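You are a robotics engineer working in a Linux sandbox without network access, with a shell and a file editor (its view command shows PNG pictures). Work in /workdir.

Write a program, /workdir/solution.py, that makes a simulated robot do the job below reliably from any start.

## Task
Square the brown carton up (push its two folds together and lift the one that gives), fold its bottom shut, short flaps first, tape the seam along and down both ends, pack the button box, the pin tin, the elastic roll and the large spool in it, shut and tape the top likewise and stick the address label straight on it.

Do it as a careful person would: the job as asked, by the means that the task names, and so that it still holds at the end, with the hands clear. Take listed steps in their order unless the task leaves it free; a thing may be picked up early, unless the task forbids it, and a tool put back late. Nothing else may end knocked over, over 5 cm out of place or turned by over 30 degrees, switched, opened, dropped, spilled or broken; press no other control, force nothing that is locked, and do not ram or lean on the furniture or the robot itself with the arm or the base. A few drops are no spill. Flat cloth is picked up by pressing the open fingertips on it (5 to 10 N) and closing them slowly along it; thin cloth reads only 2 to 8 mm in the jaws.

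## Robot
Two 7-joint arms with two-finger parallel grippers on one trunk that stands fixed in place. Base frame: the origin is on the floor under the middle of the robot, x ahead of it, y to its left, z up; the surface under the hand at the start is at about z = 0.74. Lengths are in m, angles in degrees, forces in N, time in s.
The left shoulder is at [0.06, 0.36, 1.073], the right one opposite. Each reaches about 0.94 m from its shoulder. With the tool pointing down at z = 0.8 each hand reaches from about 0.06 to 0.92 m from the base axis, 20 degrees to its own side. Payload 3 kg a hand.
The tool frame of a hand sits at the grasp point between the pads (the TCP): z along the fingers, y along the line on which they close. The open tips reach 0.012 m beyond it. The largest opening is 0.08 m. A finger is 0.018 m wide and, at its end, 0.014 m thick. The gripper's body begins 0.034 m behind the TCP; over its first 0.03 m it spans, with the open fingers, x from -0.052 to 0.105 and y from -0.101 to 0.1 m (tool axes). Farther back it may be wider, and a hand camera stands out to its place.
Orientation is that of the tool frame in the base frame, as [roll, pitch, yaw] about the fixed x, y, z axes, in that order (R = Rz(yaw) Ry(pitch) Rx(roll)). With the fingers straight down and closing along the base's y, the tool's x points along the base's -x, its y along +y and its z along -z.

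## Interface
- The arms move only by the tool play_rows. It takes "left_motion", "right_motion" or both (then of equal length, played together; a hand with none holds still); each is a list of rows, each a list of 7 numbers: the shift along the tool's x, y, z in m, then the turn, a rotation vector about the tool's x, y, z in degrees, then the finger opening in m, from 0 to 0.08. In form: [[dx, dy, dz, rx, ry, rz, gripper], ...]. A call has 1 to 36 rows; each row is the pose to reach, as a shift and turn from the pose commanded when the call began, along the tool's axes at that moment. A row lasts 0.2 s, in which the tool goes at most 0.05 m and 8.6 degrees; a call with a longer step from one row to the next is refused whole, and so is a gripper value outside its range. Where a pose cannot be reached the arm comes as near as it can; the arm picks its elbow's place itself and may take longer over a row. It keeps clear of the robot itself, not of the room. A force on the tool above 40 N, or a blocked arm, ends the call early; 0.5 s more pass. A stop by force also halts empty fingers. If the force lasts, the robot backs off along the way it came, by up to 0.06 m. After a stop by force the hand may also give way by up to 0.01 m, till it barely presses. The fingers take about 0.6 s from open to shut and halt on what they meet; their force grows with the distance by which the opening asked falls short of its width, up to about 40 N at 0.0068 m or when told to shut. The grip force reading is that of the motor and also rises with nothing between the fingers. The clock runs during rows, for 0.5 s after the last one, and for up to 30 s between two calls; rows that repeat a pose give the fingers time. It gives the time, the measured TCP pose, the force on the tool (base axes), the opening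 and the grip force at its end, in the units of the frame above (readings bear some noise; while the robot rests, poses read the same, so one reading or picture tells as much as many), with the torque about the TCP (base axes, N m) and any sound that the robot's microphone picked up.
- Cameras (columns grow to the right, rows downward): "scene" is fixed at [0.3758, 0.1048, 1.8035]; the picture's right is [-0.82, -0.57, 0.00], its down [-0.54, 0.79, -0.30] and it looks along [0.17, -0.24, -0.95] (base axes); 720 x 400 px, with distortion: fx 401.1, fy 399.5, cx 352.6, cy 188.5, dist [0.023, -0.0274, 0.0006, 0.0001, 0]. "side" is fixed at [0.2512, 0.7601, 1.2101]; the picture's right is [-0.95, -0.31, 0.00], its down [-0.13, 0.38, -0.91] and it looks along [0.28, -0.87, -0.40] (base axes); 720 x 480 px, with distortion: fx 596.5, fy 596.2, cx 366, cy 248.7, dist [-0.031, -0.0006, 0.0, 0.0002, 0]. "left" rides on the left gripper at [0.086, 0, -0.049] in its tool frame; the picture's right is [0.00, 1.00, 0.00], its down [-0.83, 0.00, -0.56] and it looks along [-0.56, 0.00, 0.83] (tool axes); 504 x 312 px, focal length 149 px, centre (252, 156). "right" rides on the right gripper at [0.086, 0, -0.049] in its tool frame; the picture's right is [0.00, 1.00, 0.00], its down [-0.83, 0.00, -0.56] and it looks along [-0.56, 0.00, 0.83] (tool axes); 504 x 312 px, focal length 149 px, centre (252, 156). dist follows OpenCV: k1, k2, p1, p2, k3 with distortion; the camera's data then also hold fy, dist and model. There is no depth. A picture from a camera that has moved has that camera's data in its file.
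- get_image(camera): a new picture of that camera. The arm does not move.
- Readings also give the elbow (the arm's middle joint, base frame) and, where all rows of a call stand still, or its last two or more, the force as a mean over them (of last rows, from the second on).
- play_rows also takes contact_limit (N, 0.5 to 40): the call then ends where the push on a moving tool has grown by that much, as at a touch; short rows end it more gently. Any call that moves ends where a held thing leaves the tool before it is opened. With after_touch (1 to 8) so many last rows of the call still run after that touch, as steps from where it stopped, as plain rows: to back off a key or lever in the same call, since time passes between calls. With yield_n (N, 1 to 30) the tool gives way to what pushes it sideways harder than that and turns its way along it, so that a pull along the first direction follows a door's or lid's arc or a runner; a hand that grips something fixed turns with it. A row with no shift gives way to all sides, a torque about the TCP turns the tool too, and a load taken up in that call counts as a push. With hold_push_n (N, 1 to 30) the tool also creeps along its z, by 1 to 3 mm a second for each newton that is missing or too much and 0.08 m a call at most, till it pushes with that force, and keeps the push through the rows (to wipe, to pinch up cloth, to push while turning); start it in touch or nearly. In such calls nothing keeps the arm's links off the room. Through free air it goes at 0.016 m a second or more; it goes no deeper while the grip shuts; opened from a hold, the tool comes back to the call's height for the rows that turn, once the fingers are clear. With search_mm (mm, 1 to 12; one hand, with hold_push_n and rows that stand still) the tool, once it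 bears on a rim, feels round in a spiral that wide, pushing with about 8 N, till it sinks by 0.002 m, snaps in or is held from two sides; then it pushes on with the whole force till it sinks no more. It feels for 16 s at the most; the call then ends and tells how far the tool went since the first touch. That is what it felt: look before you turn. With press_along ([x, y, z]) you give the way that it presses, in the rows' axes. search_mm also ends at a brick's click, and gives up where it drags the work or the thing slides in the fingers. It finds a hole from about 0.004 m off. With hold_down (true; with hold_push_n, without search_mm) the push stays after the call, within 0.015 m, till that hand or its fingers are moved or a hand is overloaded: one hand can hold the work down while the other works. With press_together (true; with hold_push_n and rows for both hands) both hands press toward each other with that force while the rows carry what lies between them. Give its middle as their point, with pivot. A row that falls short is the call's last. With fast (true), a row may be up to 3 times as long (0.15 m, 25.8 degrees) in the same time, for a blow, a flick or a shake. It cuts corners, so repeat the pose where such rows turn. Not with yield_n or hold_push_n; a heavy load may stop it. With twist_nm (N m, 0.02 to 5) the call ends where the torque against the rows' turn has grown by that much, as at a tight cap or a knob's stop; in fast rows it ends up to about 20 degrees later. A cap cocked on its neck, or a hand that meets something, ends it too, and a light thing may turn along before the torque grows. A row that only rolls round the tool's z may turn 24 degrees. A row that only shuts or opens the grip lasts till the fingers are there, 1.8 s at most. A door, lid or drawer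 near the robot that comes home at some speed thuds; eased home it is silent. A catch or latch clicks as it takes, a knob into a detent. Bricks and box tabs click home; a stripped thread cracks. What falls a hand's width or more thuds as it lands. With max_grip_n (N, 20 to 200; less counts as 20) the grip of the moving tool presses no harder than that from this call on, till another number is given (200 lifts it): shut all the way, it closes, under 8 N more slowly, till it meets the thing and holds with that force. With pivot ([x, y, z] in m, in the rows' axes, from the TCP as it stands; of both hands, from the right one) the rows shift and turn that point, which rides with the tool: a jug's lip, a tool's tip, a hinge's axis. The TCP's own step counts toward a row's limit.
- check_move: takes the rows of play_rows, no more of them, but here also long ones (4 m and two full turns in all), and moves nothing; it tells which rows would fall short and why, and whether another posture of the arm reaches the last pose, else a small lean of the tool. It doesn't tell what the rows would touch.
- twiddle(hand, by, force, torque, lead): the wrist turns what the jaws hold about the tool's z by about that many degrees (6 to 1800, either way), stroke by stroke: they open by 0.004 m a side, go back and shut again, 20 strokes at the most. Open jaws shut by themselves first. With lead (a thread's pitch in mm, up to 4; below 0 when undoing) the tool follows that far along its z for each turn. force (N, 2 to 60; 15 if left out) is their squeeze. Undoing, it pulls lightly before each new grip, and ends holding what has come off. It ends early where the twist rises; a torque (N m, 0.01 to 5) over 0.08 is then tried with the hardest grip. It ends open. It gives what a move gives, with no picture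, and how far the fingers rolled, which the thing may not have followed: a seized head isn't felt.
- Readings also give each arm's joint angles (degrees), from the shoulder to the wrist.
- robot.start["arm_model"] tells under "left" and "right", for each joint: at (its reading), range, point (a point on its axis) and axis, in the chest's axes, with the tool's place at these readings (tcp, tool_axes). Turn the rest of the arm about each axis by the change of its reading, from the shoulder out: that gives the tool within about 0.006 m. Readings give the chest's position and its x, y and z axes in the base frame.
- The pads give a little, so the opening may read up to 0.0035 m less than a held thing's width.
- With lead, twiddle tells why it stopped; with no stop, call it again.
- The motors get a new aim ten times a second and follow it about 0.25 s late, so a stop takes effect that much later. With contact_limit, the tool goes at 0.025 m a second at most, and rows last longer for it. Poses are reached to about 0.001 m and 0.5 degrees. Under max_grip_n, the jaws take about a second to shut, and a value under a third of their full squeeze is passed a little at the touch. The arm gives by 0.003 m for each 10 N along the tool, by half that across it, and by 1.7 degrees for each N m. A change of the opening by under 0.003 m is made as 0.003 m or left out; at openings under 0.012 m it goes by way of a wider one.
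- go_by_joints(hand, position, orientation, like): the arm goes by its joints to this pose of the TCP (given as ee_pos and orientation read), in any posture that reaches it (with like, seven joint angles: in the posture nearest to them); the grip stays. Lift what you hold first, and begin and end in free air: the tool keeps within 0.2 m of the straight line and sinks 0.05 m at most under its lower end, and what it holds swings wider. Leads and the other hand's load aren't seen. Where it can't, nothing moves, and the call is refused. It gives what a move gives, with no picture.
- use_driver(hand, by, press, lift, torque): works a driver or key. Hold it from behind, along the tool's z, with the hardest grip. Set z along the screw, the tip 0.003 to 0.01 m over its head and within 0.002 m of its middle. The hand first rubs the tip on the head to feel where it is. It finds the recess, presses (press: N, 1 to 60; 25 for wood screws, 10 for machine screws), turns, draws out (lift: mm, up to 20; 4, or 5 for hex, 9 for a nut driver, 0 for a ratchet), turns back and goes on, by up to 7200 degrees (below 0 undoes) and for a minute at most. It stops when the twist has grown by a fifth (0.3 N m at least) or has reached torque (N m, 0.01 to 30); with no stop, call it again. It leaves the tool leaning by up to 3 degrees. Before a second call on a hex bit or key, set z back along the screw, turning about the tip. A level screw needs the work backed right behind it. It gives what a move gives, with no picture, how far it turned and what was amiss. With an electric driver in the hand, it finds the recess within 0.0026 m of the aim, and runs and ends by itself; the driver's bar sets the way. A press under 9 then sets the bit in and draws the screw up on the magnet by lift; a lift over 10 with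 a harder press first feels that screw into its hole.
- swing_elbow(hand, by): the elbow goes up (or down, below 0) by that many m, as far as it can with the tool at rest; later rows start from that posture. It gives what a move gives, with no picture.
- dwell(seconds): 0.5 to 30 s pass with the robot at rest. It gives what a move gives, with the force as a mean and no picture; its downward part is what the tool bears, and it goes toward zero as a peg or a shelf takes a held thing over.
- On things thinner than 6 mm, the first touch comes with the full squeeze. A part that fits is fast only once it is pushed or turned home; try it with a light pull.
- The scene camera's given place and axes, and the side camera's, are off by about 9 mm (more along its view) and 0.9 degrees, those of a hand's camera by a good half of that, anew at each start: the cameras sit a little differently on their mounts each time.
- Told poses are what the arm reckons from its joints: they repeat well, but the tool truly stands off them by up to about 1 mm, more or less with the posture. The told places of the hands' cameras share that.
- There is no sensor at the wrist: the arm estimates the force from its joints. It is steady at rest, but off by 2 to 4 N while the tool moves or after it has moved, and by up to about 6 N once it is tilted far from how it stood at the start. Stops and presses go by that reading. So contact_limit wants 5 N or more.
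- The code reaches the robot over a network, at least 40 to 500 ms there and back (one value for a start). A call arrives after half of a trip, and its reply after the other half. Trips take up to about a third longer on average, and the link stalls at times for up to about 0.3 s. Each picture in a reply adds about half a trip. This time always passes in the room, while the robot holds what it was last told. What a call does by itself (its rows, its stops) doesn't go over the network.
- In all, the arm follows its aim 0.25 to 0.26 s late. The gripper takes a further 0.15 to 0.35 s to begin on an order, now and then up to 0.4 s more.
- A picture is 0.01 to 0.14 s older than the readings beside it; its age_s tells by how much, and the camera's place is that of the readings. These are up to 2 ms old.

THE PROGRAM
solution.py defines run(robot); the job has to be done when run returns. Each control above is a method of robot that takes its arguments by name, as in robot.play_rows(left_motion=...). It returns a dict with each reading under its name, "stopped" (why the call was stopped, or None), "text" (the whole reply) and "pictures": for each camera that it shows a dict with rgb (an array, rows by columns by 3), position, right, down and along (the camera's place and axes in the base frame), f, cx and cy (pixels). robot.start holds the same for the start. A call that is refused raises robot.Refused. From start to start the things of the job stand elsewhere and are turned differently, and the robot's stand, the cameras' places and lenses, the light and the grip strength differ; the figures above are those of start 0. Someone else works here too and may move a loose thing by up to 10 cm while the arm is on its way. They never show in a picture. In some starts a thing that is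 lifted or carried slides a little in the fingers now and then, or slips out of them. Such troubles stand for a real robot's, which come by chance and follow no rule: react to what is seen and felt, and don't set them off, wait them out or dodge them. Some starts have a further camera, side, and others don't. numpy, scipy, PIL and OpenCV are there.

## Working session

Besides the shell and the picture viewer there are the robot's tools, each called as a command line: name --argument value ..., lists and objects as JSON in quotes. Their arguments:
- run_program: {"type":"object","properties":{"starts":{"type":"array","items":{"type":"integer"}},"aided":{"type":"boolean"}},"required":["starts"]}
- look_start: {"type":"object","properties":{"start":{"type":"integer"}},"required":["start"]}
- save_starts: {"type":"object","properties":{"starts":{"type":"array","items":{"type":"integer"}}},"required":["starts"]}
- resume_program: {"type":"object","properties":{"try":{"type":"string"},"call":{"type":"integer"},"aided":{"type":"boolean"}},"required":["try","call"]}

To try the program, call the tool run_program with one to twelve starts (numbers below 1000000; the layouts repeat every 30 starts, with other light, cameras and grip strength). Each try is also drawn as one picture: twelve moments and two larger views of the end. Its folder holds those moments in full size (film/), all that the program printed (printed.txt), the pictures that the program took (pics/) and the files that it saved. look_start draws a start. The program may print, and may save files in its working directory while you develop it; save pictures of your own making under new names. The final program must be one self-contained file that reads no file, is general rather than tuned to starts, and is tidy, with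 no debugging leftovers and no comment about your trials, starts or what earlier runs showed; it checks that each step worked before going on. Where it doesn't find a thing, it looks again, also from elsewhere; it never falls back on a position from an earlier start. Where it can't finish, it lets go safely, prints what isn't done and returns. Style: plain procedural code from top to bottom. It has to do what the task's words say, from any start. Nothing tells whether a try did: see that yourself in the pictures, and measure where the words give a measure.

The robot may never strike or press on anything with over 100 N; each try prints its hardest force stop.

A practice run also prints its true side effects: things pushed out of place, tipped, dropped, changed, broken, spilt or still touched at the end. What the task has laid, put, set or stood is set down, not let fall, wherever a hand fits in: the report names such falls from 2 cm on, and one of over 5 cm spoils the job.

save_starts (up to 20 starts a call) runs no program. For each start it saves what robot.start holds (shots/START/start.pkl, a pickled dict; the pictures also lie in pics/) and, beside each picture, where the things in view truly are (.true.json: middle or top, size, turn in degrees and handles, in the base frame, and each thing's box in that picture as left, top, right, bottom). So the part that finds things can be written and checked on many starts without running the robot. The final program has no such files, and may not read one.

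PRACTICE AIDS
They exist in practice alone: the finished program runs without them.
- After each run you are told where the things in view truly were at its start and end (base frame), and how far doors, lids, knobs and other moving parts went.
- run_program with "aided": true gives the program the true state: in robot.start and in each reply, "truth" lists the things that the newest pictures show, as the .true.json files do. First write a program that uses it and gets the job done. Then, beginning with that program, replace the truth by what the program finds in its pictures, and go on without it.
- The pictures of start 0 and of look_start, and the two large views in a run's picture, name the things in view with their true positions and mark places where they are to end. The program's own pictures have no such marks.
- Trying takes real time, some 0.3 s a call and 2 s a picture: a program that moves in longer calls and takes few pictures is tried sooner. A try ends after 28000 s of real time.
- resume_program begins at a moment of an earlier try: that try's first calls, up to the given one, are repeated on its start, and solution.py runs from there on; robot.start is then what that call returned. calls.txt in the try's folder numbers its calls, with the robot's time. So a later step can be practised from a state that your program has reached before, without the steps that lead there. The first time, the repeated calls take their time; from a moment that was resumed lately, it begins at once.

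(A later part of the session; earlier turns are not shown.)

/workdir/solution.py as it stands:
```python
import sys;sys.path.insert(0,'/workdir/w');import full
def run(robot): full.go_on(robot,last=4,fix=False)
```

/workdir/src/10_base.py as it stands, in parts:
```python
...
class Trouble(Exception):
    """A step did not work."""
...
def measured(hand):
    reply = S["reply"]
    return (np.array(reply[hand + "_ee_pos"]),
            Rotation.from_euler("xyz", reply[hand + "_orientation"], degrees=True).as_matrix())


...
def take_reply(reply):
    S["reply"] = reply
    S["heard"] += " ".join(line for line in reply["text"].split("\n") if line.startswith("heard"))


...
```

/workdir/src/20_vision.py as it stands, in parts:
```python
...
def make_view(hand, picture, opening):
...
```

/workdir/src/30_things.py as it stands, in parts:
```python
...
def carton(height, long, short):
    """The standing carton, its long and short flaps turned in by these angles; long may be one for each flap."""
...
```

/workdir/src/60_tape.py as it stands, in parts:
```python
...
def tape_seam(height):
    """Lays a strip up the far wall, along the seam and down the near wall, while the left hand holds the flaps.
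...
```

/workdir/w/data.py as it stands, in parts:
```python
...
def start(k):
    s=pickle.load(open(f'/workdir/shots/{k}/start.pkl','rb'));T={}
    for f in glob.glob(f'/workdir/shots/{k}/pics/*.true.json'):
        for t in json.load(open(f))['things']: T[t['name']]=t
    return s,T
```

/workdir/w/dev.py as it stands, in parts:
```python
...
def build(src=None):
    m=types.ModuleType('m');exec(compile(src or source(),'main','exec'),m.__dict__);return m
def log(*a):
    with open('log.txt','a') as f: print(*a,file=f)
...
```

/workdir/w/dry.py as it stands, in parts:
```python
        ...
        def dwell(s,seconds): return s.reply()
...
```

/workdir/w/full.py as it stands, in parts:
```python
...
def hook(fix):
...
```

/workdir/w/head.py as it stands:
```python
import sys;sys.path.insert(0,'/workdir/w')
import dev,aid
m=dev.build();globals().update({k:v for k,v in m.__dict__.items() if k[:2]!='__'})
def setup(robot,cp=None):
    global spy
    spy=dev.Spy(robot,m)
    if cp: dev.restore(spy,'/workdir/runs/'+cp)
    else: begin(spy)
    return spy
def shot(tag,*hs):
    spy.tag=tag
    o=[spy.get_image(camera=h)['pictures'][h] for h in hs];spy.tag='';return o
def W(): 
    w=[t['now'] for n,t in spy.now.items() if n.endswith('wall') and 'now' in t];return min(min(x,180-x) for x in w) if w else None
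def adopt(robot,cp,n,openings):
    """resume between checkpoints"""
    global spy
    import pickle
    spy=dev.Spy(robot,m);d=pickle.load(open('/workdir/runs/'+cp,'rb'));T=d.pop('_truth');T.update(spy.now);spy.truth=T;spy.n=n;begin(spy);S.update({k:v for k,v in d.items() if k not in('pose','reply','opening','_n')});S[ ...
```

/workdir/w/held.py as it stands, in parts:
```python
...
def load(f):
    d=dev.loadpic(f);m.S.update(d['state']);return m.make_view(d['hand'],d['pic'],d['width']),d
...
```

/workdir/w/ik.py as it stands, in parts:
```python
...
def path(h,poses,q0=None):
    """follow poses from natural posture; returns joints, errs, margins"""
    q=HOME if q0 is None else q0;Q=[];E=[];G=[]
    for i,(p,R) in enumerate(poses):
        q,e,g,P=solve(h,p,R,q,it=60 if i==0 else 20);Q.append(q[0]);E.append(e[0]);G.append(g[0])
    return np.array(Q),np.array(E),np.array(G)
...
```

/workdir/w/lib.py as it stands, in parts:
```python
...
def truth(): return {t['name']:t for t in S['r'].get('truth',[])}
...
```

View /workdir/w/a.png

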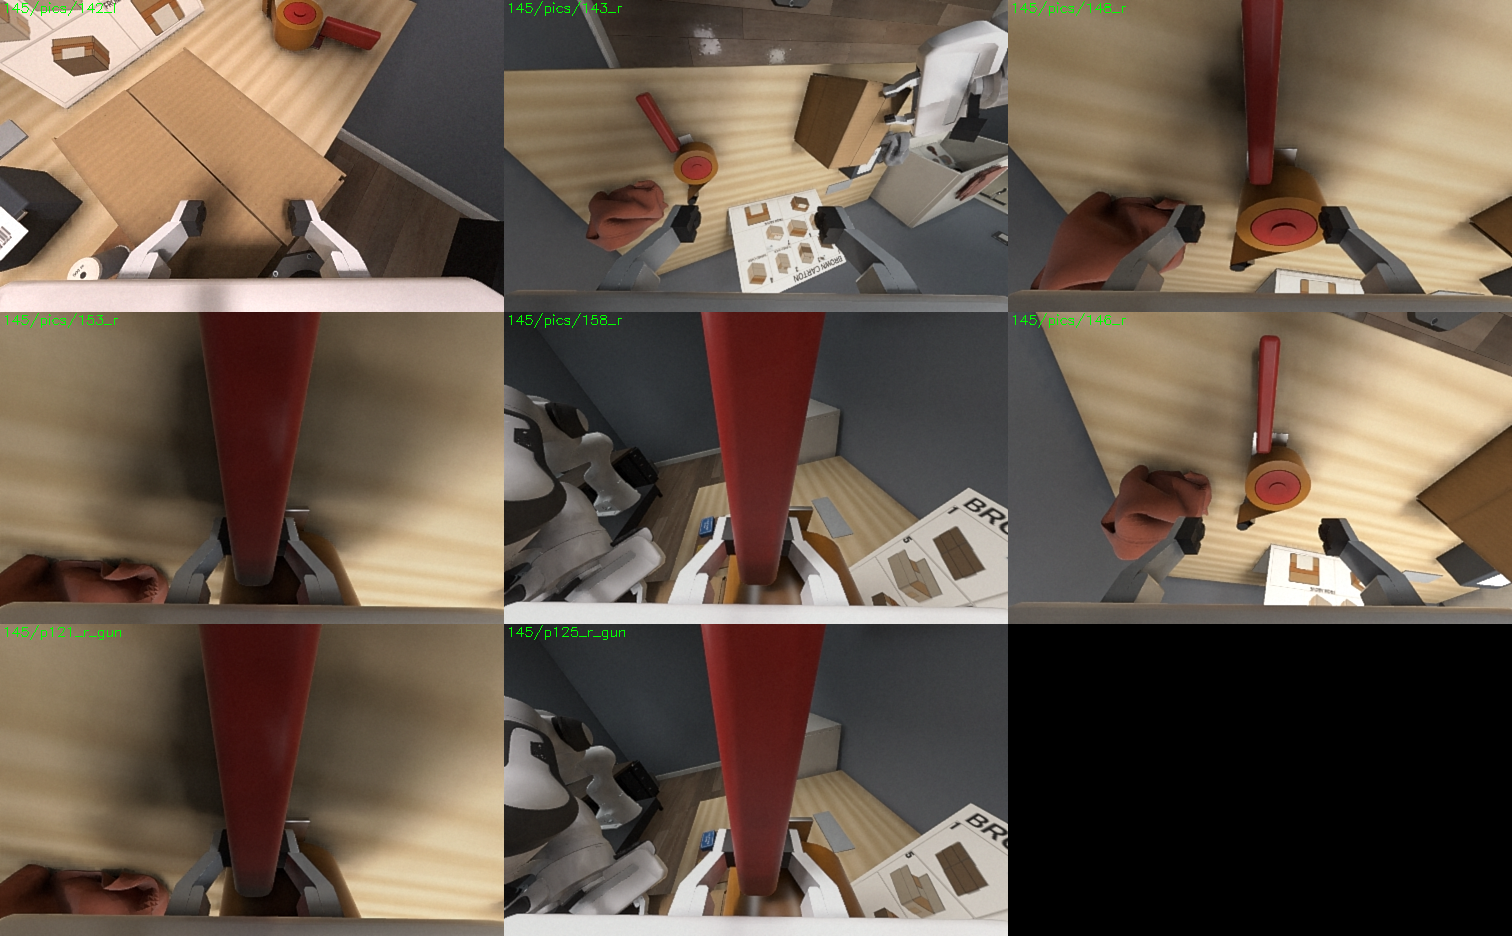

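```bash
cd /workdir; cat src/20_vision.py; sed -n '/^def see_held_carton/,/^def [a-z_]*(.*):$/p' src/*.py | head -40; cat runs/108_start145/pics/158_right.json | head -c 600; python - <<'E'
import pickle
d=pickle.load(open('/workdir/runs/109_start145/p125_r_gun_seat.pkl','rb'));print(d['pic']['position'],d['state']['carton'])
E
```

```text
# ---------------------------------------------------------------- seeing

# A view holds maps of how much each pixel looks like an edge of some direction or like some colour.
# A model is an array with a row for each point: its place, the way of its edge, its map and its weight.
EDGE_MAPS = 12
MOUNT, MOUNT_AXES = vec(0.086, 0, -0.049), frame(vec(-0.562, 0, 0.827), Y)

# Each colour's limits, relative to the table's tone: the measure, the limit and the margin inside it.
LIGHT, RED, YELLOW, WARM, ROSY = vec(1, 0, 0), vec(0, 1, 0), vec(0, 0, 1), vec(0, 1, 1), vec(0, 1, -1)
COLOURS = {"card": ((WARM, 0.085, 0.09), (RED, 0.45, -0.1), (YELLOW, 0.55, -0.1), (LIGHT, -1.7, 0.3)),
           "wood": ((WARM, 0.09, -0.05), (WARM, -0.17, 0.05), (RED, 0.08, -0.03), (RED, -0.08, 0.03),
                    (LIGHT, -0.9, 0.2)),
           "walnut": ((ROSY, 0.04, 0.04), (RED, 0.4, -0.1), (WARM, -0.15, 0.1), (LIGHT, -0.1, -0.1)),
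           "red": ((RED, 0.4, 0.12), (YELLOW, 0.2, -0.15)),
           "amber": ((RED, 0.15, 0.06), (RED, 0.5, -0.1), (YELLOW, 0.12, 0.1)),
           "tape": ((YELLOW, 0.45, 0.15), (RED, 0.16, 0.08), (RED, 0.75, -0.1)),
           "blue": ((WARM, -0.62, -0.15), (LIGHT, -1.3, 0.3)),
           "yellow": ((YELLOW, 0.35, 0.15), (RED, 0.2, -0.08), (LIGHT, -0.8, 0.2)),
           "white": ((WARM, -0.15, -0.07), (WARM, -0.55, 0.1), (LIGHT, -0.45, 0.3)),
           "grey": ((WARM, -0.13, -0.07), (WARM, -0.62, 0.1), (LIGHT, -1.3, 0.3)),
           "dark": ((LIGHT, -0.75, -0.3),)}


def camera(view):
    """The true place and axes of the camera that took the view."""
    error = S["mount"][view["hand"]]
    return view["origin"] + view["axes"] @ error[:3], view["axes"] @ Rotation.from_rotvec(error[3:]).as_matrix()


def project(view, points):
    origin, axes = camera(view)
    q = (points - origin) @ axes
    pixels = view["centre"] + view["focal"] * q[..., :2] / np.maximum(q[..., 2:], 1e-3)
    return pixels.clip(-999, 1999).astype(np.float32)


def sample(image, pixels, outside=0.0):
    flat = pixels.reshape(-1, pixels.shape[-2], 2)
    values = cv2.remap(image, flat, None, cv2.INTER_LINEAR, borderValue=(outside,) * 3)
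    return values.reshape(pixels.shape[:-1] + image.shape[2:])


def corners(xs, ys, zs):
    return np.array([[x, y, z] for x in xs for y in ys for z in zs], float)


def spanned(view, points):
    """The pixels that a convex body with these corners covers."""
    hull = cv2.convexHull(project(view, points).astype(np.int32))
    return cv2.fillConvexPoly(np.zeros(view["rgb"].shape[:2], np.uint8), hull, 1) > 0


def free_pixels(view):
    """1 where the hand's own fingers and body do not hide the room."""
    p, R = view["tool"]
    half = view["opening"] / 2
    parts = [corners((-0.03, 0.03), (-0.1, 0.1), (-0.033, -0.06))]
    for side in (1, -1):
        parts.append(np.r_[corners((-0.012, 0.012), (side * (half - 0.002), side * (half + 0.017)), (0.015, -0.01)),
                           corners((-0.014, 0.014), (side * half, side * (half + 0.031)), (-0.035,))])
    free = np.ones(view["rgb"].shape[:2], np.float32)
    for part in parts:
        free[spanned(view, p + part @ R.T)] = 0
    return free


def tones(rgb):
    """Brightness, redness and yellowness, as logarithms."""
    red, green, blue = np.moveaxis(np.log(rgb + 4), -1, 0)
    return np.stack([green, red - green, green - blue], -1)


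def edge_maps(rgb):
    level = cv2.GaussianBlur(rgb, (0, 0), 4) + 12
    slopes = [cv2.Sobel(rgb, -1, i, 1 - i, scale=1 / 8) / level for i in (1, 0)]
    slopes = [s @ np.float32([[0.3, 2, 0], [0.4, -2, 1.5], [0.3, 0, -1.5]]) for s in slopes]
    angles = np.arange(EDGE_MAPS) * np.pi / EDGE_MAPS
    across = np.array([np.linalg.norm(slopes[1] * np.cos(a) - slopes[0] * np.sin(a), axis=2) for a in angles])
    strength = np.maximum(across - 0.7 * np.roll(across, EDGE_MAPS // 2, 0) - 0.005, 0)
    return strength / (strength + 0.06)


def colour_maps(tone):
    """From -1 to 1 for each of COLOURS; tone is taken relative to the table's."""
    return np.clip([np.min([(tone @ measure - limit) / margin for measure, limit, margin in limits], 0)
                    for limits in COLOURS.values()], -1, 1)


def map_of(colour):
    return EDGE_MAPS + list(COLOURS).index(colour)


def table_tone(view, tone):
    """The table's tone. Its hue is learnt from a hand's first picture, its brightness taken from each."""
    if view["hand"] not in S["wood"]:
        pixels = project(view, corners(np.linspace(0.5, 0.72, 40), np.linspace(-0.7, 0.4, 110), (TABLE,)))
        seen = sample(tone, pixels)[sample(view["free"], pixels) > 0.99]
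        seen = seen[seen[:, 0] > np.percentile(seen[:, 0], 75) - 0.35]
        by_warmth = seen[np.argsort(seen[:, 1] + seen[:, 2])]
        S["wood"][view["hand"]] = np.median(by_warmth[len(seen) // 8:len(seen) * 5 // 9], 0)
    wood = S["wood"][view["hand"]]
    alike = tone[(abs(tone - wood) < (0.5, 0.035, 0.05)).all(-1) & (view["free"] > 0), 0]
    return vec(np.percentile(alike, 80) if len(alike) > 3000 else wood[0], *wood[1:]) - vec(0.05, 0, 0)


def make_view(hand, picture, opening):
    rgb = cv2.GaussianBlur(picture["rgb"].astype(np.float32), (0, 0), 0.6)
    origin, axes = np.array(picture["position"]), np.array([picture[k] for k in ("right", "down", "along")]).T
    view = {"hand": hand, "rgb": rgb, "opening": opening, "origin": origin, "axes": axes,
            "tool": (origin - axes @ MOUNT_AXES.T @ MOUNT, axes @ MOUNT_AXES.T),
            "focal": picture["f"], "centre": vec(picture["cx"], picture["cy"])}
    view["free"] = free_pixels(view)
    tone = tones(cv2.GaussianBlur(rgb, (0, 0), 0.8))
    view["tone"] = (tone - table_tone(view, tone)).astype(np.float32)
    view["maps"] = np.concatenate([edge_maps(rgb), colour_maps(view["tone"])]).astype(np.float32)
    return view


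def look(hand):
    picture = S["robot"].get_image(camera=hand)["pictures"][hand]
    return make_view(hand, picture, width(hand))


def edges(*points, closed=False, spacing=0.005):
    """The part of a model that expects an edge along a line through these points."""
    points = np.array(points + points[:1] * closed, float)
    rows = []
        count = max(1, round(np.linalg.norm(b - a) / spacing))
        rows += [np.r_[a + (b - a) * (k + 0.5) / count, unit(b - a), -1, 1] for k in range(count)]
    return np.array(rows)


def patch(points, colour, weight=1.0):
    """The part of a model that expects a colour at these points, or any other if the weight is below 0."""
    return np.array([np.r_[p, X, map_of(colour), weight / len(points)] for p in points])


def rectangle(half_x, half_y, z):
    return corners((half_x, -half_x), (half_y, -half_y), (z,))[[0, 1, 3, 2]]


def circle(radius, z, count=24):
    return np.array([at(radius * heading(360 * k / count), z) for k in range(count)])


def placed(points, pose):
    """Points over the table in a thing's own axes, in the base frame; pose is x, y and yaw."""
    return points @ rot(Z, pose[2]).T + at(pose, TABLE)


def hidden(points, origin, faces):
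    """Which points lie behind one of the rectangular faces, seen from origin."""
    covered = np.zeros(len(points), bool)
    rays = points - origin
    for face in faces:
        a, b = face[1] - face[0], face[3] - face[0]
        normal = unit(np.cross(a, b))
        share = (face[0] - origin) @ normal / (rays @ normal + 1e-12)
        hit = origin + share[:, None] * rays - face[0]
        covered |= ((share > 0) & ((1 - share) * abs(rays @ normal) > 0.001)
                    & (0 < hit @ a) & (hit @ a < a @ a) & (0 < hit @ b) & (hit @ b < b @ b))
    return covered


def in_sight(view, model, pose, faces):
    """The model's rows that its own faces do not hide, with places and ways in the base frame."""
    rows = np.c_[placed(model[:, :3], pose), model[:, 3:6] @ rot(Z, pose[2]).T, model[:, 6:]]
    keep = ~hidden(rows[:, :3], camera(view)[0], [placed(face, pose) for face in faces])
    return rows[keep], keep


def on_maps(view, rows, pixels):
    """What the rows' maps show at these pixels, and how far each pixel is in sight."""
    du, dv = (project(view, rows[:, :3] + 0.002 * rows[:, 3:6]) - project(view, rows[:, :3])).T
    layer = np.where(rows[:, 6] < 0, np.round(np.arctan2(dv, du) / np.pi * EDGE_MAPS) % EDGE_MAPS, rows[:, 6])
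    height, breadth = view["free"].shape
    seen = sample(view["free"], pixels)
    stacked = pixels + np.c_[0 * layer, layer * height].astype(np.float32)
    return sample(view["maps"].reshape(-1, breadth), stacked) * seen, seen


def scores(views, thing, pose, shifts=np.zeros((1, 3)), doubt=0.05):
    """How well a thing, a model with its faces, fits the views at each of the shifts from a pose.

    The greater the doubt, the less a place counts of which little is in sight.
    """
    total, weight = 0, doubt * (1 + len(views)) * abs(thing[0][:, 7]).sum()
    for view in views:
        rows, _ = in_sight(view, thing[0], pose, thing[1])
        if len(rows):
            values, seen = on_maps(view, rows, project(view, rows[:, :3] + shifts[:, None]))
            total, weight = total + values @ rows[:, 7], weight + seen @ abs(rows[:, 7])
    return total / weight + np.zeros(len(shifts))


def search(views, thing, pose, spans, step, turn, doubt=0.05):
    """The pose that fits best within spans (in x, y and yaw) of the given one, and its score."""
    xs, ys, turns = (size * np.arange(-round(span / size), round(span / size) + 1)
                     for span, size in zip(spans, (step, step, turn)))
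    shifts = corners(xs, ys, (0,))
    table = np.array([scores(views, thing, pose + t * Z, shifts, doubt) for t in turns])
    i, j = np.unravel_index(table.argmax(), table.shape)
    return pose + shifts[j] + turns[i] * Z, table[i, j]


def nearest_edges(view, rows, span):
    """For each row the pixel of the best edge within span pixels of it, that edge's normal and its strength."""
    pixels = project(view, rows[:, :3])
    du, dv = (project(view, rows[:, :3] + 0.002 * rows[:, 3:6]) - pixels).T
    normals = np.c_[-dv, du] / (np.hypot(du, dv)[:, None] + 1e-6)
    offsets = np.arange(-span - 1.5, span + 1.6, 0.25, dtype=np.float32)[:, None]
    values, seen = on_maps(view, rows, pixels + offsets[..., None] * normals)
    best = (values * np.exp(-0.3 * (offsets / span) ** 2) * (abs(offsets) <= span)).argmax(0)
    peak = values[best, np.arange(len(rows))]
    share = np.maximum(values - 0.8 * peak, 0) * (abs(offsets - offsets[best, 0]) <= 1.5) + 1e-9
    offset = (share * offsets).sum(0) / share.sum(0)
    return pixels + offset[:, None] * normals, normals, np.clip(3 * peak - 0.6, 0, 1) * (seen.min(0) > 0.99)


def refine(views, things, poses, pad_views=()):
    """Fits the things' poses to the edges by least squares, and the mounts of the cameras that took pad_views."""
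    hands = [view["hand"] for view in pad_views]
    units = np.r_[[0.005, 0.005, 0.005, 0.005, 0.005, 0.005] * len(hands), [0.02, 0.02, 20] * len(things)]
    values = np.r_[[v for hand in hands for v in S["mount"][hand]], np.ravel(poses)] / units
    prior = np.r_[np.zeros(6 * len(hands)), values[6 * len(hands):]]

    def apply(values):
        S["mount"].update(zip(hands, (values * units)[:6 * len(hands)].reshape(-1, 6)))
        return (values * units)[6 * len(hands):].reshape(-1, 3)

    def residuals(values):
        now = apply(values)
        return np.concatenate([values - prior] + [
            ((project(view, points if i is None else placed(points, now[i])) - pixels) * normals).sum(1) * strength
            for view, i, points, pixels, normals, strength in pairs])

    for span in (3, 2, 1.5):
        pairs = []
        for view in pad_views:
            rows = pad_rows(view)
            rows = rows[rows[:, 6] < 0]
            pairs.append((view, None, rows[:, :3], *nearest_edges(unmasked(view), rows, span)))
        for i, ((model, faces), pose) in enumerate(zip(things, apply(values))):
            model = model[model[:, 6] < 0]
            for view in views:
                rows, keep = in_sight(view, model, pose, faces)
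                if len(rows):
                    pairs.append((view, i, model[keep, :3], *nearest_edges(view, rows, span)))
        values = least_squares(residuals, values, loss="soft_l1", f_scale=0.4, diff_step=None, max_nfev=12,
                               jac=lambda v: np.array([(residuals(v + d) - residuals(v - d)) / 0.04
                                                       for d in 0.02 * np.eye(len(v))]).T).x
    return apply(values)


def fit(views, thing, pose, span, turn):
    """Moves a thing to where it fits best near the given pose. Returns that pose and its score."""
    size = abs(thing[0][:, :2]).max()
    for step in (span / 8, span / 24):
        pose, _ = search(views, thing, pose, (span, span, turn), step, np.degrees(step / size))
        span, turn = 1.5 * step, min(turn, np.degrees(1.5 * step / size))
    pose = refine(views, [thing], [pose])[0]
    return pose, scores(views, thing, pose)[0]


def pad_rows(view):
    """The model of the dark finger pads, in the base frame."""
    parts = []
    for side in (1, -1):
        inner, outer, finger = side * (view["opening"] / 2 + vec(0.0015, 0.0087, 0.0137))
        parts += [edges((0.0088, inner, 0.0076), (0.0088, outer, 0.0076), (0.0088, outer, -0.0065),
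                        (-0.0088, outer, -0.0065), (-0.0088, inner, -0.0065), spacing=0.002),
                  edges((0.0088, finger, 0.0076), (0.0088, finger, -0.0025), spacing=0.002),
                  patch(corners((0.007,), np.linspace(inner, outer, 5)[1:-1], (0.005, 0, -0.005)), "dark", 5)]
    model, (p, R) = np.vstack(parts), view["tool"]
    return np.c_[p + model[:, :3] @ R.T, model[:, 3:6] @ R.T, model[:, 6:]]


def unmasked(view):
    return dict(view, free=np.ones_like(view["free"]))


def find_pads(views):
    """Finds roughly how a hand's camera truly sits, from where its pictures show the finger pads."""
    shifts = corners(*[np.arange(-0.018, 0.0181, 0.0012)] * 3)
    total = 0
    for view in views:
        rows = pad_rows(view)
        pixels = project(view, rows[:, :3] - (shifts @ view["axes"].T)[:, None])
        total += on_maps(unmasked(view), rows, pixels)[0] @ rows[:, 7]
    S["mount"][views[0]["hand"]][:3] += shifts[total.argmax()]
    for view in views:
        view["free"] = free_pixels(view)
def see_held_carton(height):
    """Updates the pose of the carton whose long flaps the left hand holds down."""
    rest("right")
    pose, score = fit([look(hand) for hand in HANDS], carton(height, 90, 90), S["carton"], 0.014, 7)
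    if score < GOOD - 0.1:
        raise Trouble("the long flaps are not shut")
    S["carton"] = pose


def see_tube():
{"position": [0.8416, -0.3219, 1.2219], "right": [0.9725, -0.117, -0.2018], "down": [-0.2327, -0.5477, -0.8037], "along": [-0.0165, 0.8285, -0.5598], "f": 149.0, "cx": 252.0, "cy": 156.0, "age_s": 0.027}[ 0.8379 -0.3226  1.225 ] [ 0.61747372 -0.25226388 -6.69648058]
```

```bash
cd /workdir; grep -n "^def " src/30_things.py src/40_finding.py src/50_carton.py | cut -d: -f3 | tr '\n' ' '; echo; sed -n '/^def carton(/,/^def [a-z_]*(.*):$/p' src/30_things.py; sed -n '/^def rest(/,/^def survey/p' src/40_finding.py; sed -n '/^def holding_pose/,$p' src/50_carton.py
```

```text
def grid(half_x, half_y, z, count=4) def rim(half_x, half_y, z, count=5) def sides(low, high) def on_face(face) def slab(half_x, half_y, z, colour, margin) def block(half_x, half_y, foot, top, colour) def reel(radius, top) def tape_gun() def gun_on_edge(side, pitch, height) def gun_upside_down() def label_on_feeder() def board() def lying_reel(radius, length) def table_edge() def flap(height, way, angle) def carton(height, long, short) def tube(angle) def find(views, thing, pose, spans, doubt=0.05) def look_from(left, right) def overview(x, y, tilt=33, apart=0.2) def spans_of(name, distance, turn) def survey() def plan_places() def rest_pose(hand) def rest(*hands) def spot_carton(views, thing, span=0.024) def see_carton(thing) def see_held_carton(height) def see_tube() def flap_angles(views, height, long, short, pair) def relative(points, pose) def sunk(name) def as_it_lies(name) def outline(name) def without_others(view) def find_any_form(views, name, middle, span, enough) def look_around(hand, name) def still_there(eye, name) def close_in(hand, name, viewpoint, rises, eye=None) def drag_flat()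 def square_up(opened) def wall_hold(middle, yaw, reach, roll, offset) def tip_over(half_width, grip, roll, heights) def on_flap(hinge, outward, angle, radius, R, gap=0.0, opening=0.0) def fold_short_flaps(height) def holding_pose(height, along, across, direction, slope, rise) def on_long_flap(hand, height, angle, gap=0.0, rise=0.0) def fold_long_flaps(height) def shut_long_flaps(height) def crease_short_flaps(height, tighter=0.0) def swing_round(height, goal, way=Y) 
def carton(height, long, short):
    """The standing carton, its long and short flaps turned in by these angles; long may be one for each flap."""
    half = HALF_LONG + CARD / 2, HALF_SHORT + CARD / 2
    low, high = rectangle(*half, 0), rectangle(*half, height - 0.004)
    walls = sides(low, high)
    flaps = [flap(height, way, angle) for way, angle in zip((Y, -Y, X, -X), (*np.broadcast_to(long, 2), short, short))]
    parts = [edges(*low, closed=True), patch(rim(half[0] + 0.008, half[1] + 0.008, 0, 7), "card", -60),
             patch(np.vstack([on_face(wall) for wall in walls]), "card", 80)]
    parts += [edges(a, b) for a, b in zip(low, high)]
    if np.min(long) == 90:
        top = height + CARD / 2
        parts += [edges(*rectangle(HALF_LONG - 0.0055, HALF_SHORT, top), closed=True),
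                  edges((0.02 - HALF_LONG, 0, top), (HALF_LONG - 0.01, 0, top)),
                  patch(grid(HALF_LONG - 0.008, HALF_SHORT - 0.008, top), "card", 40)]
    return np.vstack(parts), walls + flaps


def tube(angle):
def rest(*hands):
    hands = [hand for hand in hands if np.linalg.norm(place_of(hand) - rest_pose(hand)[0]) > 0.04
             or angle_between(turn_of(hand), rest_pose(hand)[1]) > 5]
    if hands:
        move(**{hand: [(at(place_of(hand), max(place_of(hand)[2], 1.05)), None), (rest_pose(hand)[0], None, 0.08)]
                for hand in hands}, may_stop=True)
    for hand in hands:
        reach(hand, *rest_pose(hand))


def spot_carton(views, thing, span=0.024):
    """The carton's pose and score: near where it should be, else anywhere around."""
    near = fit(views, thing, S["carton"], span, 8)
    if near[1] > GOOD + 0.12:
        return near
    far = find(views, thing, S["carton"], (0.14, 0.14, 45))
    return far if far[1] > near[1] + 0.05 else near


def see_carton(thing):
    """Updates the carton's pose from both cameras, the hands standing back. Returns the views."""
    rest(*HANDS)
    views = [look(hand) for hand in HANDS]
    pose, score = spot_carton(views, thing)
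    if score < GOOD:
        views = look_from(*[(place_of(hand) + vec(-0.08, -0.08 * SIDE[hand], 0.05), None) for hand in HANDS])
        pose, score = spot_carton(views, thing)
    if score < GOOD:
        raise Trouble("the carton does not look as it should")
    S["carton"] = pose
    return views


def see_held_carton(height):
    """Updates the pose of the carton whose long flaps the left hand holds down."""
    rest("right")
    pose, score = fit([look(hand) for hand in HANDS], carton(height, 90, 90), S["carton"], 0.014, 7)
    if score < GOOD - 0.1:
        raise Trouble("the long flaps are not shut")
    S["carton"] = pose


def see_tube():
    """Updates the pose of the carton that lies on a long wall, and returns how far its short walls have risen."""
    rest(*HANDS)
    views = [look(hand) for hand in HANDS]
    for angles, enough in (((85,), GOOD + 0.1), ((0, 16, 26, 35, 45, 60, 85), GOOD),
                           (range(0, 90, 4), GOOD - 0.07)):
        (pose, score), angle = max(((spot_carton(views, tube(a)), a) for a in angles), key=lambda found: found[0][1])
        if score > enough:
            S["carton"] = pose
            return angle
    raise Trouble("the carton does not look as it should")


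def flap_angles(views, height, long, short, pair):
    """How far the long (pair is Y) or short (X) flaps are turned in, judged by their free edges."""
    faces, found = carton(height, long, short)[1], []
    for way in (pair, -pair):
        others = [face for face in faces if not np.allclose(face[0], flap(height, way, 0)[0])]
        angles = np.arange(-110, 120, 2)
        fits = [scores(views, (edges(*face[[1, 2, 3, 0]]), others + [face]), S["carton"])[0]
                for face in (flap(height, way, angle) for angle in angles)]
        found.append(angles[np.argmax(fits)])
    return np.array(found)


def relative(points, pose):
    """The inverse of placed."""
    return (points - at(pose, TABLE)) @ rot(Z, pose[2])


def sunk(name):
    """How far an item stands below the board's top, which it may have left."""
    off_board = (abs(relative(at(S[name], 0), S["board"])[:2]) > (0.1, 0.085)).any()
    return BOARD * (name in PACKING and off_board)


def as_it_lies(name):
    model, faces = THINGS[name]
    return np.c_[model[:, :3] - sunk(name) * Z, model[:, 3:]], [face - sunk(name) * Z for face in faces]


def outline(name):
    model = as_it_lies(name)[0]
    return placed(model[model[:, 7] > 0, :3], S[name])


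def without_others(view):
    """Blanks the open carton, the label and the items that still wait, so that none passes for the one in search."""
    bodies = [outline(name) for name in S["waiting"] + ["label"]]
    bodies.append(placed(np.r_[rectangle(HALF_LONG, HALF_SHORT, 0), rectangle(HALF_LONG, HALF_SHORT, UPRIGHT)],
                         S["carton"]))
    for body in bodies:
        view["maps"][:, spanned(view, body)] = -1
    return view


def find_any_form(views, name, middle, span, enough):
    """Finds in which way a thing lies, and where. A place where no view shows its own colours does not count."""
    forms = next((forms for forms in FORMS if name in forms), [name])
    found = {}
    for form in forms:
        model, faces = THINGS[form]
        pose, score = find(views, THINGS[form], middle, (min(span, 0.25), *spans_of(form, span, 180)[1:]), doubt=1)
        colours = model[(model[:, 6] >= 0) & (model[:, 7] > 0)], faces
        if score > enough and any(scores([view], colours, pose)[0] > 0.03 for view in views):
            found[form] = score + 0.04 * (form == forms[0]), pose
    if not found:
        return None
    form = max(found, key=lambda form: found[form][0])
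    S[form] = at(found[form][1], wrap(found[form][1][2]))
    return form


def look_around(hand, name):
    """Searches for a thing that is not where it was, from high over several places. Tells as what it was found."""
    def view_from(back, aside, z=1.06):
        go(hand, vec(middle[0] - back, middle[1] + aside * SIDE[hand], z), rot(Y, 18) @ down(0), may_stop=True)
        return without_others(look(hand)) if name in PACKING else look(hand)

    middle = at(vec(S["edge"] + 0.2, S[name][1]), S[name][2])
    go(hand, at(place_of(hand), max(place_of(hand)[2], 1.0)), opening=0.08, may_stop=True)
    views = [view_from(0.1, 0), view_from(0.03, 0.14)]
    form = (find_any_form(views, name, middle, 0.3, GOOD + 0.08)
            or find_any_form(views + [view_from(0.06, -0.12)], name, middle, 0.3, GOOD + 0.08))
    if not form:
        # From low and well to its own side, the hand sees under the carton's spread flap.
        form = find_any_form([view_from(0.13, 0.15, 0.98), view_from(0, 0.17, 0.98)], name, middle, 0.3, GOOD)
    if not form:
        raise Trouble(f"the {name} is not to be seen")
    return form


def still_there(eye, name):
    """Looks at a thing again and updates its pose. Tells whether it lies about where it did."""
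    before = S[name]
    pose, score = fit([look(eye)], as_it_lies(name), before, 0.016, spans_of(name, 0, 9)[2])
    if score < GOOD - 0.07:
        return False
    S[name] = at(pose, before[2]) if name in ROUND else pose
    return np.hypot(*(S[name] - before)[:2]) < 0.012 and abs(S[name][2] - before[2]) < 7


def close_in(hand, name, viewpoint, rises, eye=None):
    """Comes down on a thing, looking at each of the rises, and starts anew wherever it is not as expected."""
    for _ in range(4):
        reach(hand, *viewpoint(name, rises[0]))
        for rise in rises:
            if go(hand, *viewpoint(name, rise), 0.08, step=0.03, may_stop=True) or not still_there(eye or hand, name):
                break
        else:
            return name
        name = look_around(hand, name)
    raise Trouble(f"the {name} does not stay where it is seen")
def holding_pose(height, along, across, direction, slope, rise):
    """The left fingertips, spread, on the carton's top; direction and slope tell how the hand points."""
    R = aim(S["carton"][2] + direction, slope)
    p = placed(vec(along, across, height + CARD / 2 + rise), S["carton"])
    return p - lowest_point(R, 0.06), R, 0.06


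def on_long_flap(hand, height, angle, gap=0.0, rise=0.0):
    yaw = S["carton"][2]
    R = rot(heading(yaw), -SIDE[hand] * 55) @ down(yaw - SIDE[hand] * 90)
    hinge = placed(vec(0.025, SIDE[hand] * HALF_SHORT, height + rise), S["carton"])
    return on_flap(hinge, SIDE[hand] * heading(yaw + 90), angle, 0.055, R, gap)


def fold_long_flaps(height):
    """Folds in both long flaps together and keeps a hand on each."""
    def poses(*values):
        return {hand: on_long_flap(hand, height, *values) for hand in HANDS}

    for tighter in (0.002, 0.004, None):
        both([poses(0, 0.05, 0.09), poses(0, 0.03)])
        if not both([poses(a) for a in np.linspace(0, 96, 16)], step=0.007, hold=10, may_stop=True):
            return
        if tighter is None:
            raise Trouble("the long flaps jam")
        # A short flap that stands up a little wedges the long ones.
        both([poses(0, 0.03, 0.01), poses(0, 0.05, 0.09)], step=0.02)
        see_carton(carton(height, 0, 85))
        crease_short_flaps(height, tighter)
        see_carton(carton(height, 0, 85))


def shut_long_flaps(height):
    """Folds in both long flaps and leaves the left hand astride the seam, holding them down.

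    A finger that slid on a flap would drag the carton, so one finger stays put while the other reaches over the seam.
    """
    def astride(rise):
        return holding_pose(height, *ON_SEAM, rise)

    def spread(opening):
        p, R, wide = astride(0.002)
        tilted = R @ rot(Z, -6)
        return p - (wide / 2 + 0.007) * R[:, 1] + (opening / 2 + 0.007) * tilted[:, 1], tilted, opening

    def sweep(angle, gap=0.0, rise=0.0):
        hinge = placed(vec(-0.042, HALF_SHORT, height + rise), S["carton"])
        return on_flap(hinge, heading(S["carton"][2] + 90), angle, 0.051, spread(0)[1], gap)

    for _ in range(3):
        fold_long_flaps(height)
        move(left=[on_long_flap("left", height, a) for a in (80, 60, 40, 20)]
             + [on_long_flap("left", height, 0, 0.05, 0.1)], step=0.02)
        reach("left", *sweep(0, 0.04, 0.1)[:2], (41, 34, -2, 111, 126, 19, -2))
        move(left=[sweep(10, 0.02, 0.02), sweep(20, 0.005)])
        move(left=[sweep(a) for a in range(25, 90, 8)] + [spread(0.0)]
             + [spread(opening) for opening in np.linspace(0.012, 0.06, 13)] + [astride(0.002), astride(-0.01)],
             step=0.007, hold=1)
        move(right=[on_long_flap("right", height, 90, 0.02), on_long_flap("right", height, 0, 0.05, 0.1)], step=0.02)
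        see_held_carton(height)
        if np.linalg.norm(astride(-0.01)[0] - place_of("left")) < 0.02:
            return
        see_carton(carton(height, 25, 85))
    raise Trouble("the left fingers do not come to lie on both long flaps")


def crease_short_flaps(height, tighter=0.0):
    """Bends each short flap far in, between the right fingers astride its wall, so that it stays down."""
    middle, yaw, hinge_height = S["carton"], wrap(S["carton"][2] - 140, 180) + 50, TABLE + height - 0.004
    across, R = heading(yaw + 90), down(yaw)
    go("right", at(middle - 0.036 * heading(yaw), hinge_height + 0.12), R, 0.042)
    for side in (1, -1):
        wall = middle + side * HALF_LONG * across - 0.036 * heading(yaw)
        astride, low = wall - side * 0.011 * across, hinge_height - 0.014
        go("right", at(astride, hinge_height + 0.065), R, 0.042)
        go("right", at(astride, low + 0.016), step=0.012)
        go("right", at(astride, low), step=0.005, hold=1)
        for inward, opening in ((0.013, 0.03), (0.007 - tighter / 2, 0.018 - tighter)):
            go("right", at(wall - side * inward * across, low), opening=opening, hold=3, may_stop=True)
        wait(1.5)
        go("right", at(astride, low), opening=0.042, hold=3)
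        go("right", at(astride, hinge_height + 0.065), step=0.02)


def swing_round(height, goal, way=Y):
    """Turns and slides the standing carton by its upright flap on the side way."""
    def pose(share, rise):
        now = S["carton"] + (goal - S["carton"]) * share
        grip = way * (HALF_LONG, HALF_SHORT, 0) + (height + FLAP - 0.014 + rise) * Z
        return placed(grip, now), down(now[2] + 90 * abs(way[0]))

    go("right", *pose(0, 0.06), 0.05)
    go("right", *pose(0, 0), step=0.02)
    go("right", opening=0.0, hold=4)
    if not 0.001 < width("right") < 0.008:       # the flap is not between the fingers
        goal = S["carton"]
    move(right=[pose(s, 0.001) for s in np.linspace(0, 1, 16)] + [pose(1, 0)], step=0.012, hold=2)
    go("right", opening=0.04, hold=3)
    go("right", *pose(1, 0.06))
    S["carton"] = goal
```

```bash
cd /workdir; python - <<'E'
import pickle,json,numpy as np,glob
np.set_printoptions(precision=4,suppress=True)
d=pickle.load(open('/workdir/runs/109_start145/p125_r_gun_seat.pkl','rb'));p=d['pic'];print([np.array(p[k]) for k in('position','right','down','along')])
for f in ('142_left','143_right','158_right'):
    p=json.load(open(f'runs/108_start145/pics/{f}.json'));print(f,[np.array(p[k]) for k in('position','right','down','along')])
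for f in sorted(glob.glob('runs/109_start145/p11[0-2]*pkl')):
    p=pickle.load(open(f,'rb'))['pic'];print(f,[np.array(p[k]) for k in('position','right','down','along')])
E
grep -E "^#(10[2-9]|12[2-9]|13[01]) " runs/109_start145/log.txt | cut -c1-150; sed -n 120,131p runs/109_start145/calls.txt | tr '\n' ';'
```

```text
[array([ 0.8379, -0.3226,  1.225 ]), array([ 0.9735, -0.1118, -0.1996]), array([-0.2282, -0.5392, -0.8106]), array([-0.017 ,  0.8347, -0.5504])]
142_left [array([ 0.5655, -0.2547,  1.0249]), array([-0.8098, -0.5867,  0.0001]), array([-0.563 ,  0.7769, -0.282 ]), array([ 0.1654, -0.2283, -0.9594])]
143_right [array([ 0.4733, -0.6071,  1.1262]), array([0.0035, 0.9402, 0.3406]), array([ 0.8272, -0.194 ,  0.5274]), array([ 0.562 ,  0.2799, -0.7784])]
158_right [array([ 0.8416, -0.3219,  1.2219]), array([ 0.9725, -0.117 , -0.2018]), array([-0.2327, -0.5477, -0.8037]), array([-0.0165,  0.8285, -0.5598])]
runs/109_start145/p111_l_see_held_carton.pkl [array([ 0.5644, -0.2546,  1.0248]), array([-0.8121, -0.5836,  0.0016]), array([-0.5606,  0.7792, -0.2803]), array([ 0.1623, -0.2285, -0.9599])]
runs/109_start145/p112_r_see_held_carton.pkl [array([ 0.4738, -0.6071,  1.1262]), array([-0.0009,  0.9399,  0.3416]), array([ 0.8288, -0.1904,  0.5261]), array([ 0.5595,  0.2836, -0.7788])]
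#102 t=240 fold_long_flaps:1167 L[ 0.657 -0.136 0.974] F[-3 0 0] w0.0/30 j[ 4 46 38 87 40 38 -99] e1.25 R[ 0.63 -0.371 0.974] F[1 2 1] w0.0/26 j[ -26 
#103 t=248 fold_long_flaps:1168 L[ 0.646 -0.228 0.928] F[-3 1 9] w0.0/30 j[ 16 58 36 73 36 34 -93] e1.18 R[ 0.642 -0.278 0.927] F[ 2 1 11] w0.0/26 j[ 
#104 t=251 shut_long_flaps:1198 L[ 0.66 -0.115 1.074] F[-2 -1 0] w0.0/30 j[ 0 37 40 87 39 46 -92] e1.29  C[0.63,-0.179,0.861] 173/90 Bb=90 Bf=49 Bl=90
#105 t=255 reach:239 L[ 0.593 -0.112 1.07 ] F[-2 1 1] w0.0/30 j[ 7 36 49 81 146 -25 14] e1.30  C[0.63,-0.179,0.861] 173/90 Bb=90 Bf=49 Bl=90 Br=90 Wb=
#106 t=256 shut_long_flaps:1201 L[ 0.587 -0.168 0.974] F[-2 0 1] w0.0/30 j[ 24 42 33 79 140 -16 25] e1.26  C[0.63,-0.179,0.861] 173/90 Bb=90 Bf=49 Bl=
#107 t=264 shut_long_flaps:1202 L[ 0.555 -0.242 0.928] F[-2 0 17] w60.0 j[ 42 49 20 71 135 -14 33] e1.22  C[0.63,-0.182,0.861] 173/90 Bb=90 Bf=90 Bl=9
#108 t=267 shut_long_flaps:1205 R[ 0.627 -0.391 1.074] F[1 2 1] w0.0/26 j[ -28 10 10 113 53 79 -122] e1.37  C[0.63,-0.182,0.861] 173/90 Bb=90 Bf=90 Bl
#109 t=269 rest:839 R[ 0.56 -0.589 1.081] F[2 3 0] w79.8 j[ -40 17 0 101 44 98 -132] e1.35  C[0.63,-0.182,0.861] 173/90 Bb=90 Bf=90 Bl=90 Br=90 Wb=92 
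#122 t=293 take_gun:1361 R[ 0.645 -0.691 0.855] F[ 2 2 -4] w22.0/38 j[-46 80 23 27 12 113 -44] e1.05  C[0.63,-0.182,0.861] 173/90 Bb=90 Bf=90 Bl=90 Br
#123 t=298 bring_gun:1373 R[ 0.539 -0.45 1.079] F[ 2 4 -5] w22.0/39 j[-62 21 30 115 59 108 -46] e1.34  C[0.63,-0.182,0.861] 173/90 Bb=90 Bf=90 Bl=90 B
#124 t=302 bring_gun:1374 R[ 0.827 -0.272 1.142] F[ 1 4 -3] w22.0/39 j[-28 50 33 67 68 80 82] e1.23  C[0.63,-0.182,0.861] 173/90 Bb=90 Bf=90 Bl=90 Br=
#126 t=304 hold_down:1409 L[ 0.555 -0.243 0.928] F[ 0 0 14] w60.0 j[ 42 49 19 71 135 -14 34] e1.22  C[0.63,-0.182,0.861] 173/90 Bb=90 Bf=90 Bl=90 Br=9
#127 t=306 tape_seam:1456 R[ 0.841 -0.274 1.019] F[ 1 3 -4] w22.0/38 j[-25 62 30 60 65 81 85] e1.16  C[0.63,-0.182,0.861] 173/90 Bb=90 Bf=90 Bl=90 Br=
#128 t=308 climb_far_wall:1431 R[ 0.846 -0.274 1.004] F[ 6 2 -3] w22.0/38 j[-24 64 29 58 65 81 92] e1.15 !! heard: rip C[0.628,-0.18,0.861] 174/90 Bb=
#129 t=310 climb_far_wall:1440 R[ 0.845 -0.274 1.021] F[ 5 3 -5] w22.0/39 j[-24 62 29 59 65 81 93] e1.16 !! heard: rip C[0.628,-0.18,0.862] 174/90 Bb=
#130 t=313 climb_far_wall:1440 R[ 0.844 -0.275 1.044] F[ 5 2 -4] w22.0/38 j[-25 60 30 60 66 81 94] e1.17 !! heard: rip C[0.627,-0.18,0.863] 174/90 Bb=
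#131 t=320 tape_seam:1458 R[ 0.749 -0.263 1.104] F[ 3 4 -4] w22.0/38 j[-37 37 36 93 72 79 58] e1.29  C[0.628,-0.179,0.861] 174/90 Bb=90 Bf=90 Bl=90 Br
120 287.4 s play_rows;121 287.9 s get_image;122 293.4 s play_rows;123 298.0 s play_rows;124 302.1 s play_rows;125 302.5 s get_image;126 304.2 s play_rows;127 306.1 s play_rows;128 308.1 s play_rows;129 310.4 s play_rows;130 312.9 s play_rows;131 320.1 s play_rows;
```

```bash
cd /workdir; cat > w/o145.py <<'E'
import sys;sys.path.insert(0,'/workdir/w')
import dev,pickle,json,cv2,numpy as np
m=dev.build();d=pickle.load(open('/workdir/runs/109_start145/p111_l_see_held_carton.pkl','rb'));m.S.update(d['state'])
print(m.S['carton'])
def view(f,h,o):
    p=json.load(open(f+'.json'));p['rgb']=cv2.imread(f+'.png')[:,:,::-1];return m.make_view(h,p,o)
a='/workdir/runs/108_start145/pics/'
vs=[view(a+'142_left','left',0.06),view(a+'143_right','right',0.08)]
print(m.fit(vs,m.carton(m.BOTTOM_UP,90,90),m.S['carton'],0.014,7))
E
python w/o145.py; sed -n '/^def tline/,/^def restore/p' w/dev.py; python - <<'E'
import cv2
im=cv2.imread('/workdir/runs/108_start145/film/10_338s.png');print(im.shape)
cv2.imwrite('/workdir/w/a.png',cv2.resize(im[20:320,130:450],None,fx=3,fy=3,interpolation=cv2.INTER_CUBIC))
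E
```

```text
[ 0.6189 -0.25   -6.9164]
(array([ 0.6189, -0.2533, -6.7375]), np.float64(0.5081105201656037))
def tline(spy):
    o=[]
    for n,t in spy.now.items():
        if n=='brown carton': o.insert(0,f"C{t['centre']} {t['yaw']:.0f}/{t['tilt']}")
        elif n in('button box','pin tin','elastic roll','large spool','red tape gun','address label'):
            key=(tuple(t['centre']),t['yaw'],t['tilt']);old=spy.last.get(n)
            if old and (np.abs(np.array(old[0])-key[0]).max()>0.0015 or abs(old[2]-key[2])>3): o.append(f"~{n.split()[-1]}{t['centre']}/{t['yaw']:.0f}/{t['tilt']}")
            spy.last[n]=key
        elif 'now' in t and abs(t['now'])>1.5: o.append({'wall':'W','bottom':'B','top':'T'}[n.split()[3]]+n.split()[2][0]+f"={t['now']:.0f}")
    return ' '.join(o[:1]+sorted(o[1:])).replace(', ',',')
def checkpoint(spy,name):
    S=spy.m.S;t=S['reply']['time']
    pickle.dump({k:v for k,v in S.items() if k not in('robot',)}|{'_truth':spy.truth,'_n':spy.n},open(f'cp_{name}.pkl','wb'))
    print(f'=== checkpoint {name} at call {spy.n} t={t:.1f}')
def restore(spy,path):
(400, 640, 3)
```

View /workdir/w/a.png

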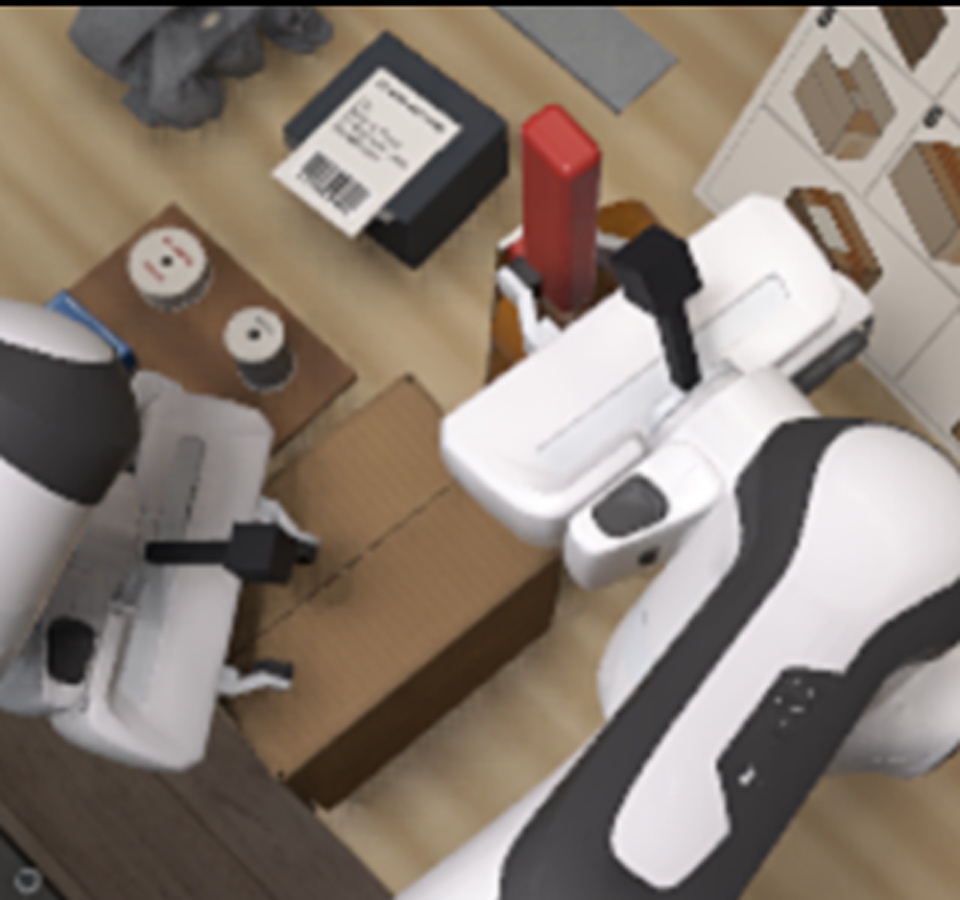

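```bash
cd /workdir; cat > solution.py <<'E'
import sys;sys.path.insert(0,'/workdir/w')
from head import *
import head,full,pickle
def run(robot):
    spy=head.adopt(robot,'109_start145/cp_4.pkl',125,(0.06,0.0));full.hook(False)
    st=pickle.load(open('/workdir/runs/109_start145/p125_r_gun_seat.pkl','rb'))['state']
    S['picked']=st['picked'];S['carton']=vec(0.6189,-0.2533,-6.7375)
    r=robot.dwell(seconds=0.5);m.take_reply(r);S['pose']={h:measured(h) for h in HANDS}
    print({h:(measured(h)[0],r[h+'_joint angles']) for h in HANDS},list(robot.start['pictures']))
    mv=m.move;k=[0]
    def move2(*a,**kw):
        o=mv(*a,**kw);k[0]+=1
        if k[0] in(2,3,6,10,14,17):
            for c in('side','scene'):
                try: p=spy.get_image(camera=c)
                except Exception as e: pass
            t=spy.truth.get('red tape gun');dev.log('   GUN',t and {x:t[x] for x in t if x in('centre','yaw','tilt','axes')},measured('right')[0])
        if k[0]>=19: raise m.Trouble('enough')
        return o
    m.move=move2
    try: m.tape_seam(m.BOTTOM_UP)
    except m.Trouble as e: print(e)
E
```

```text
(no output)
```

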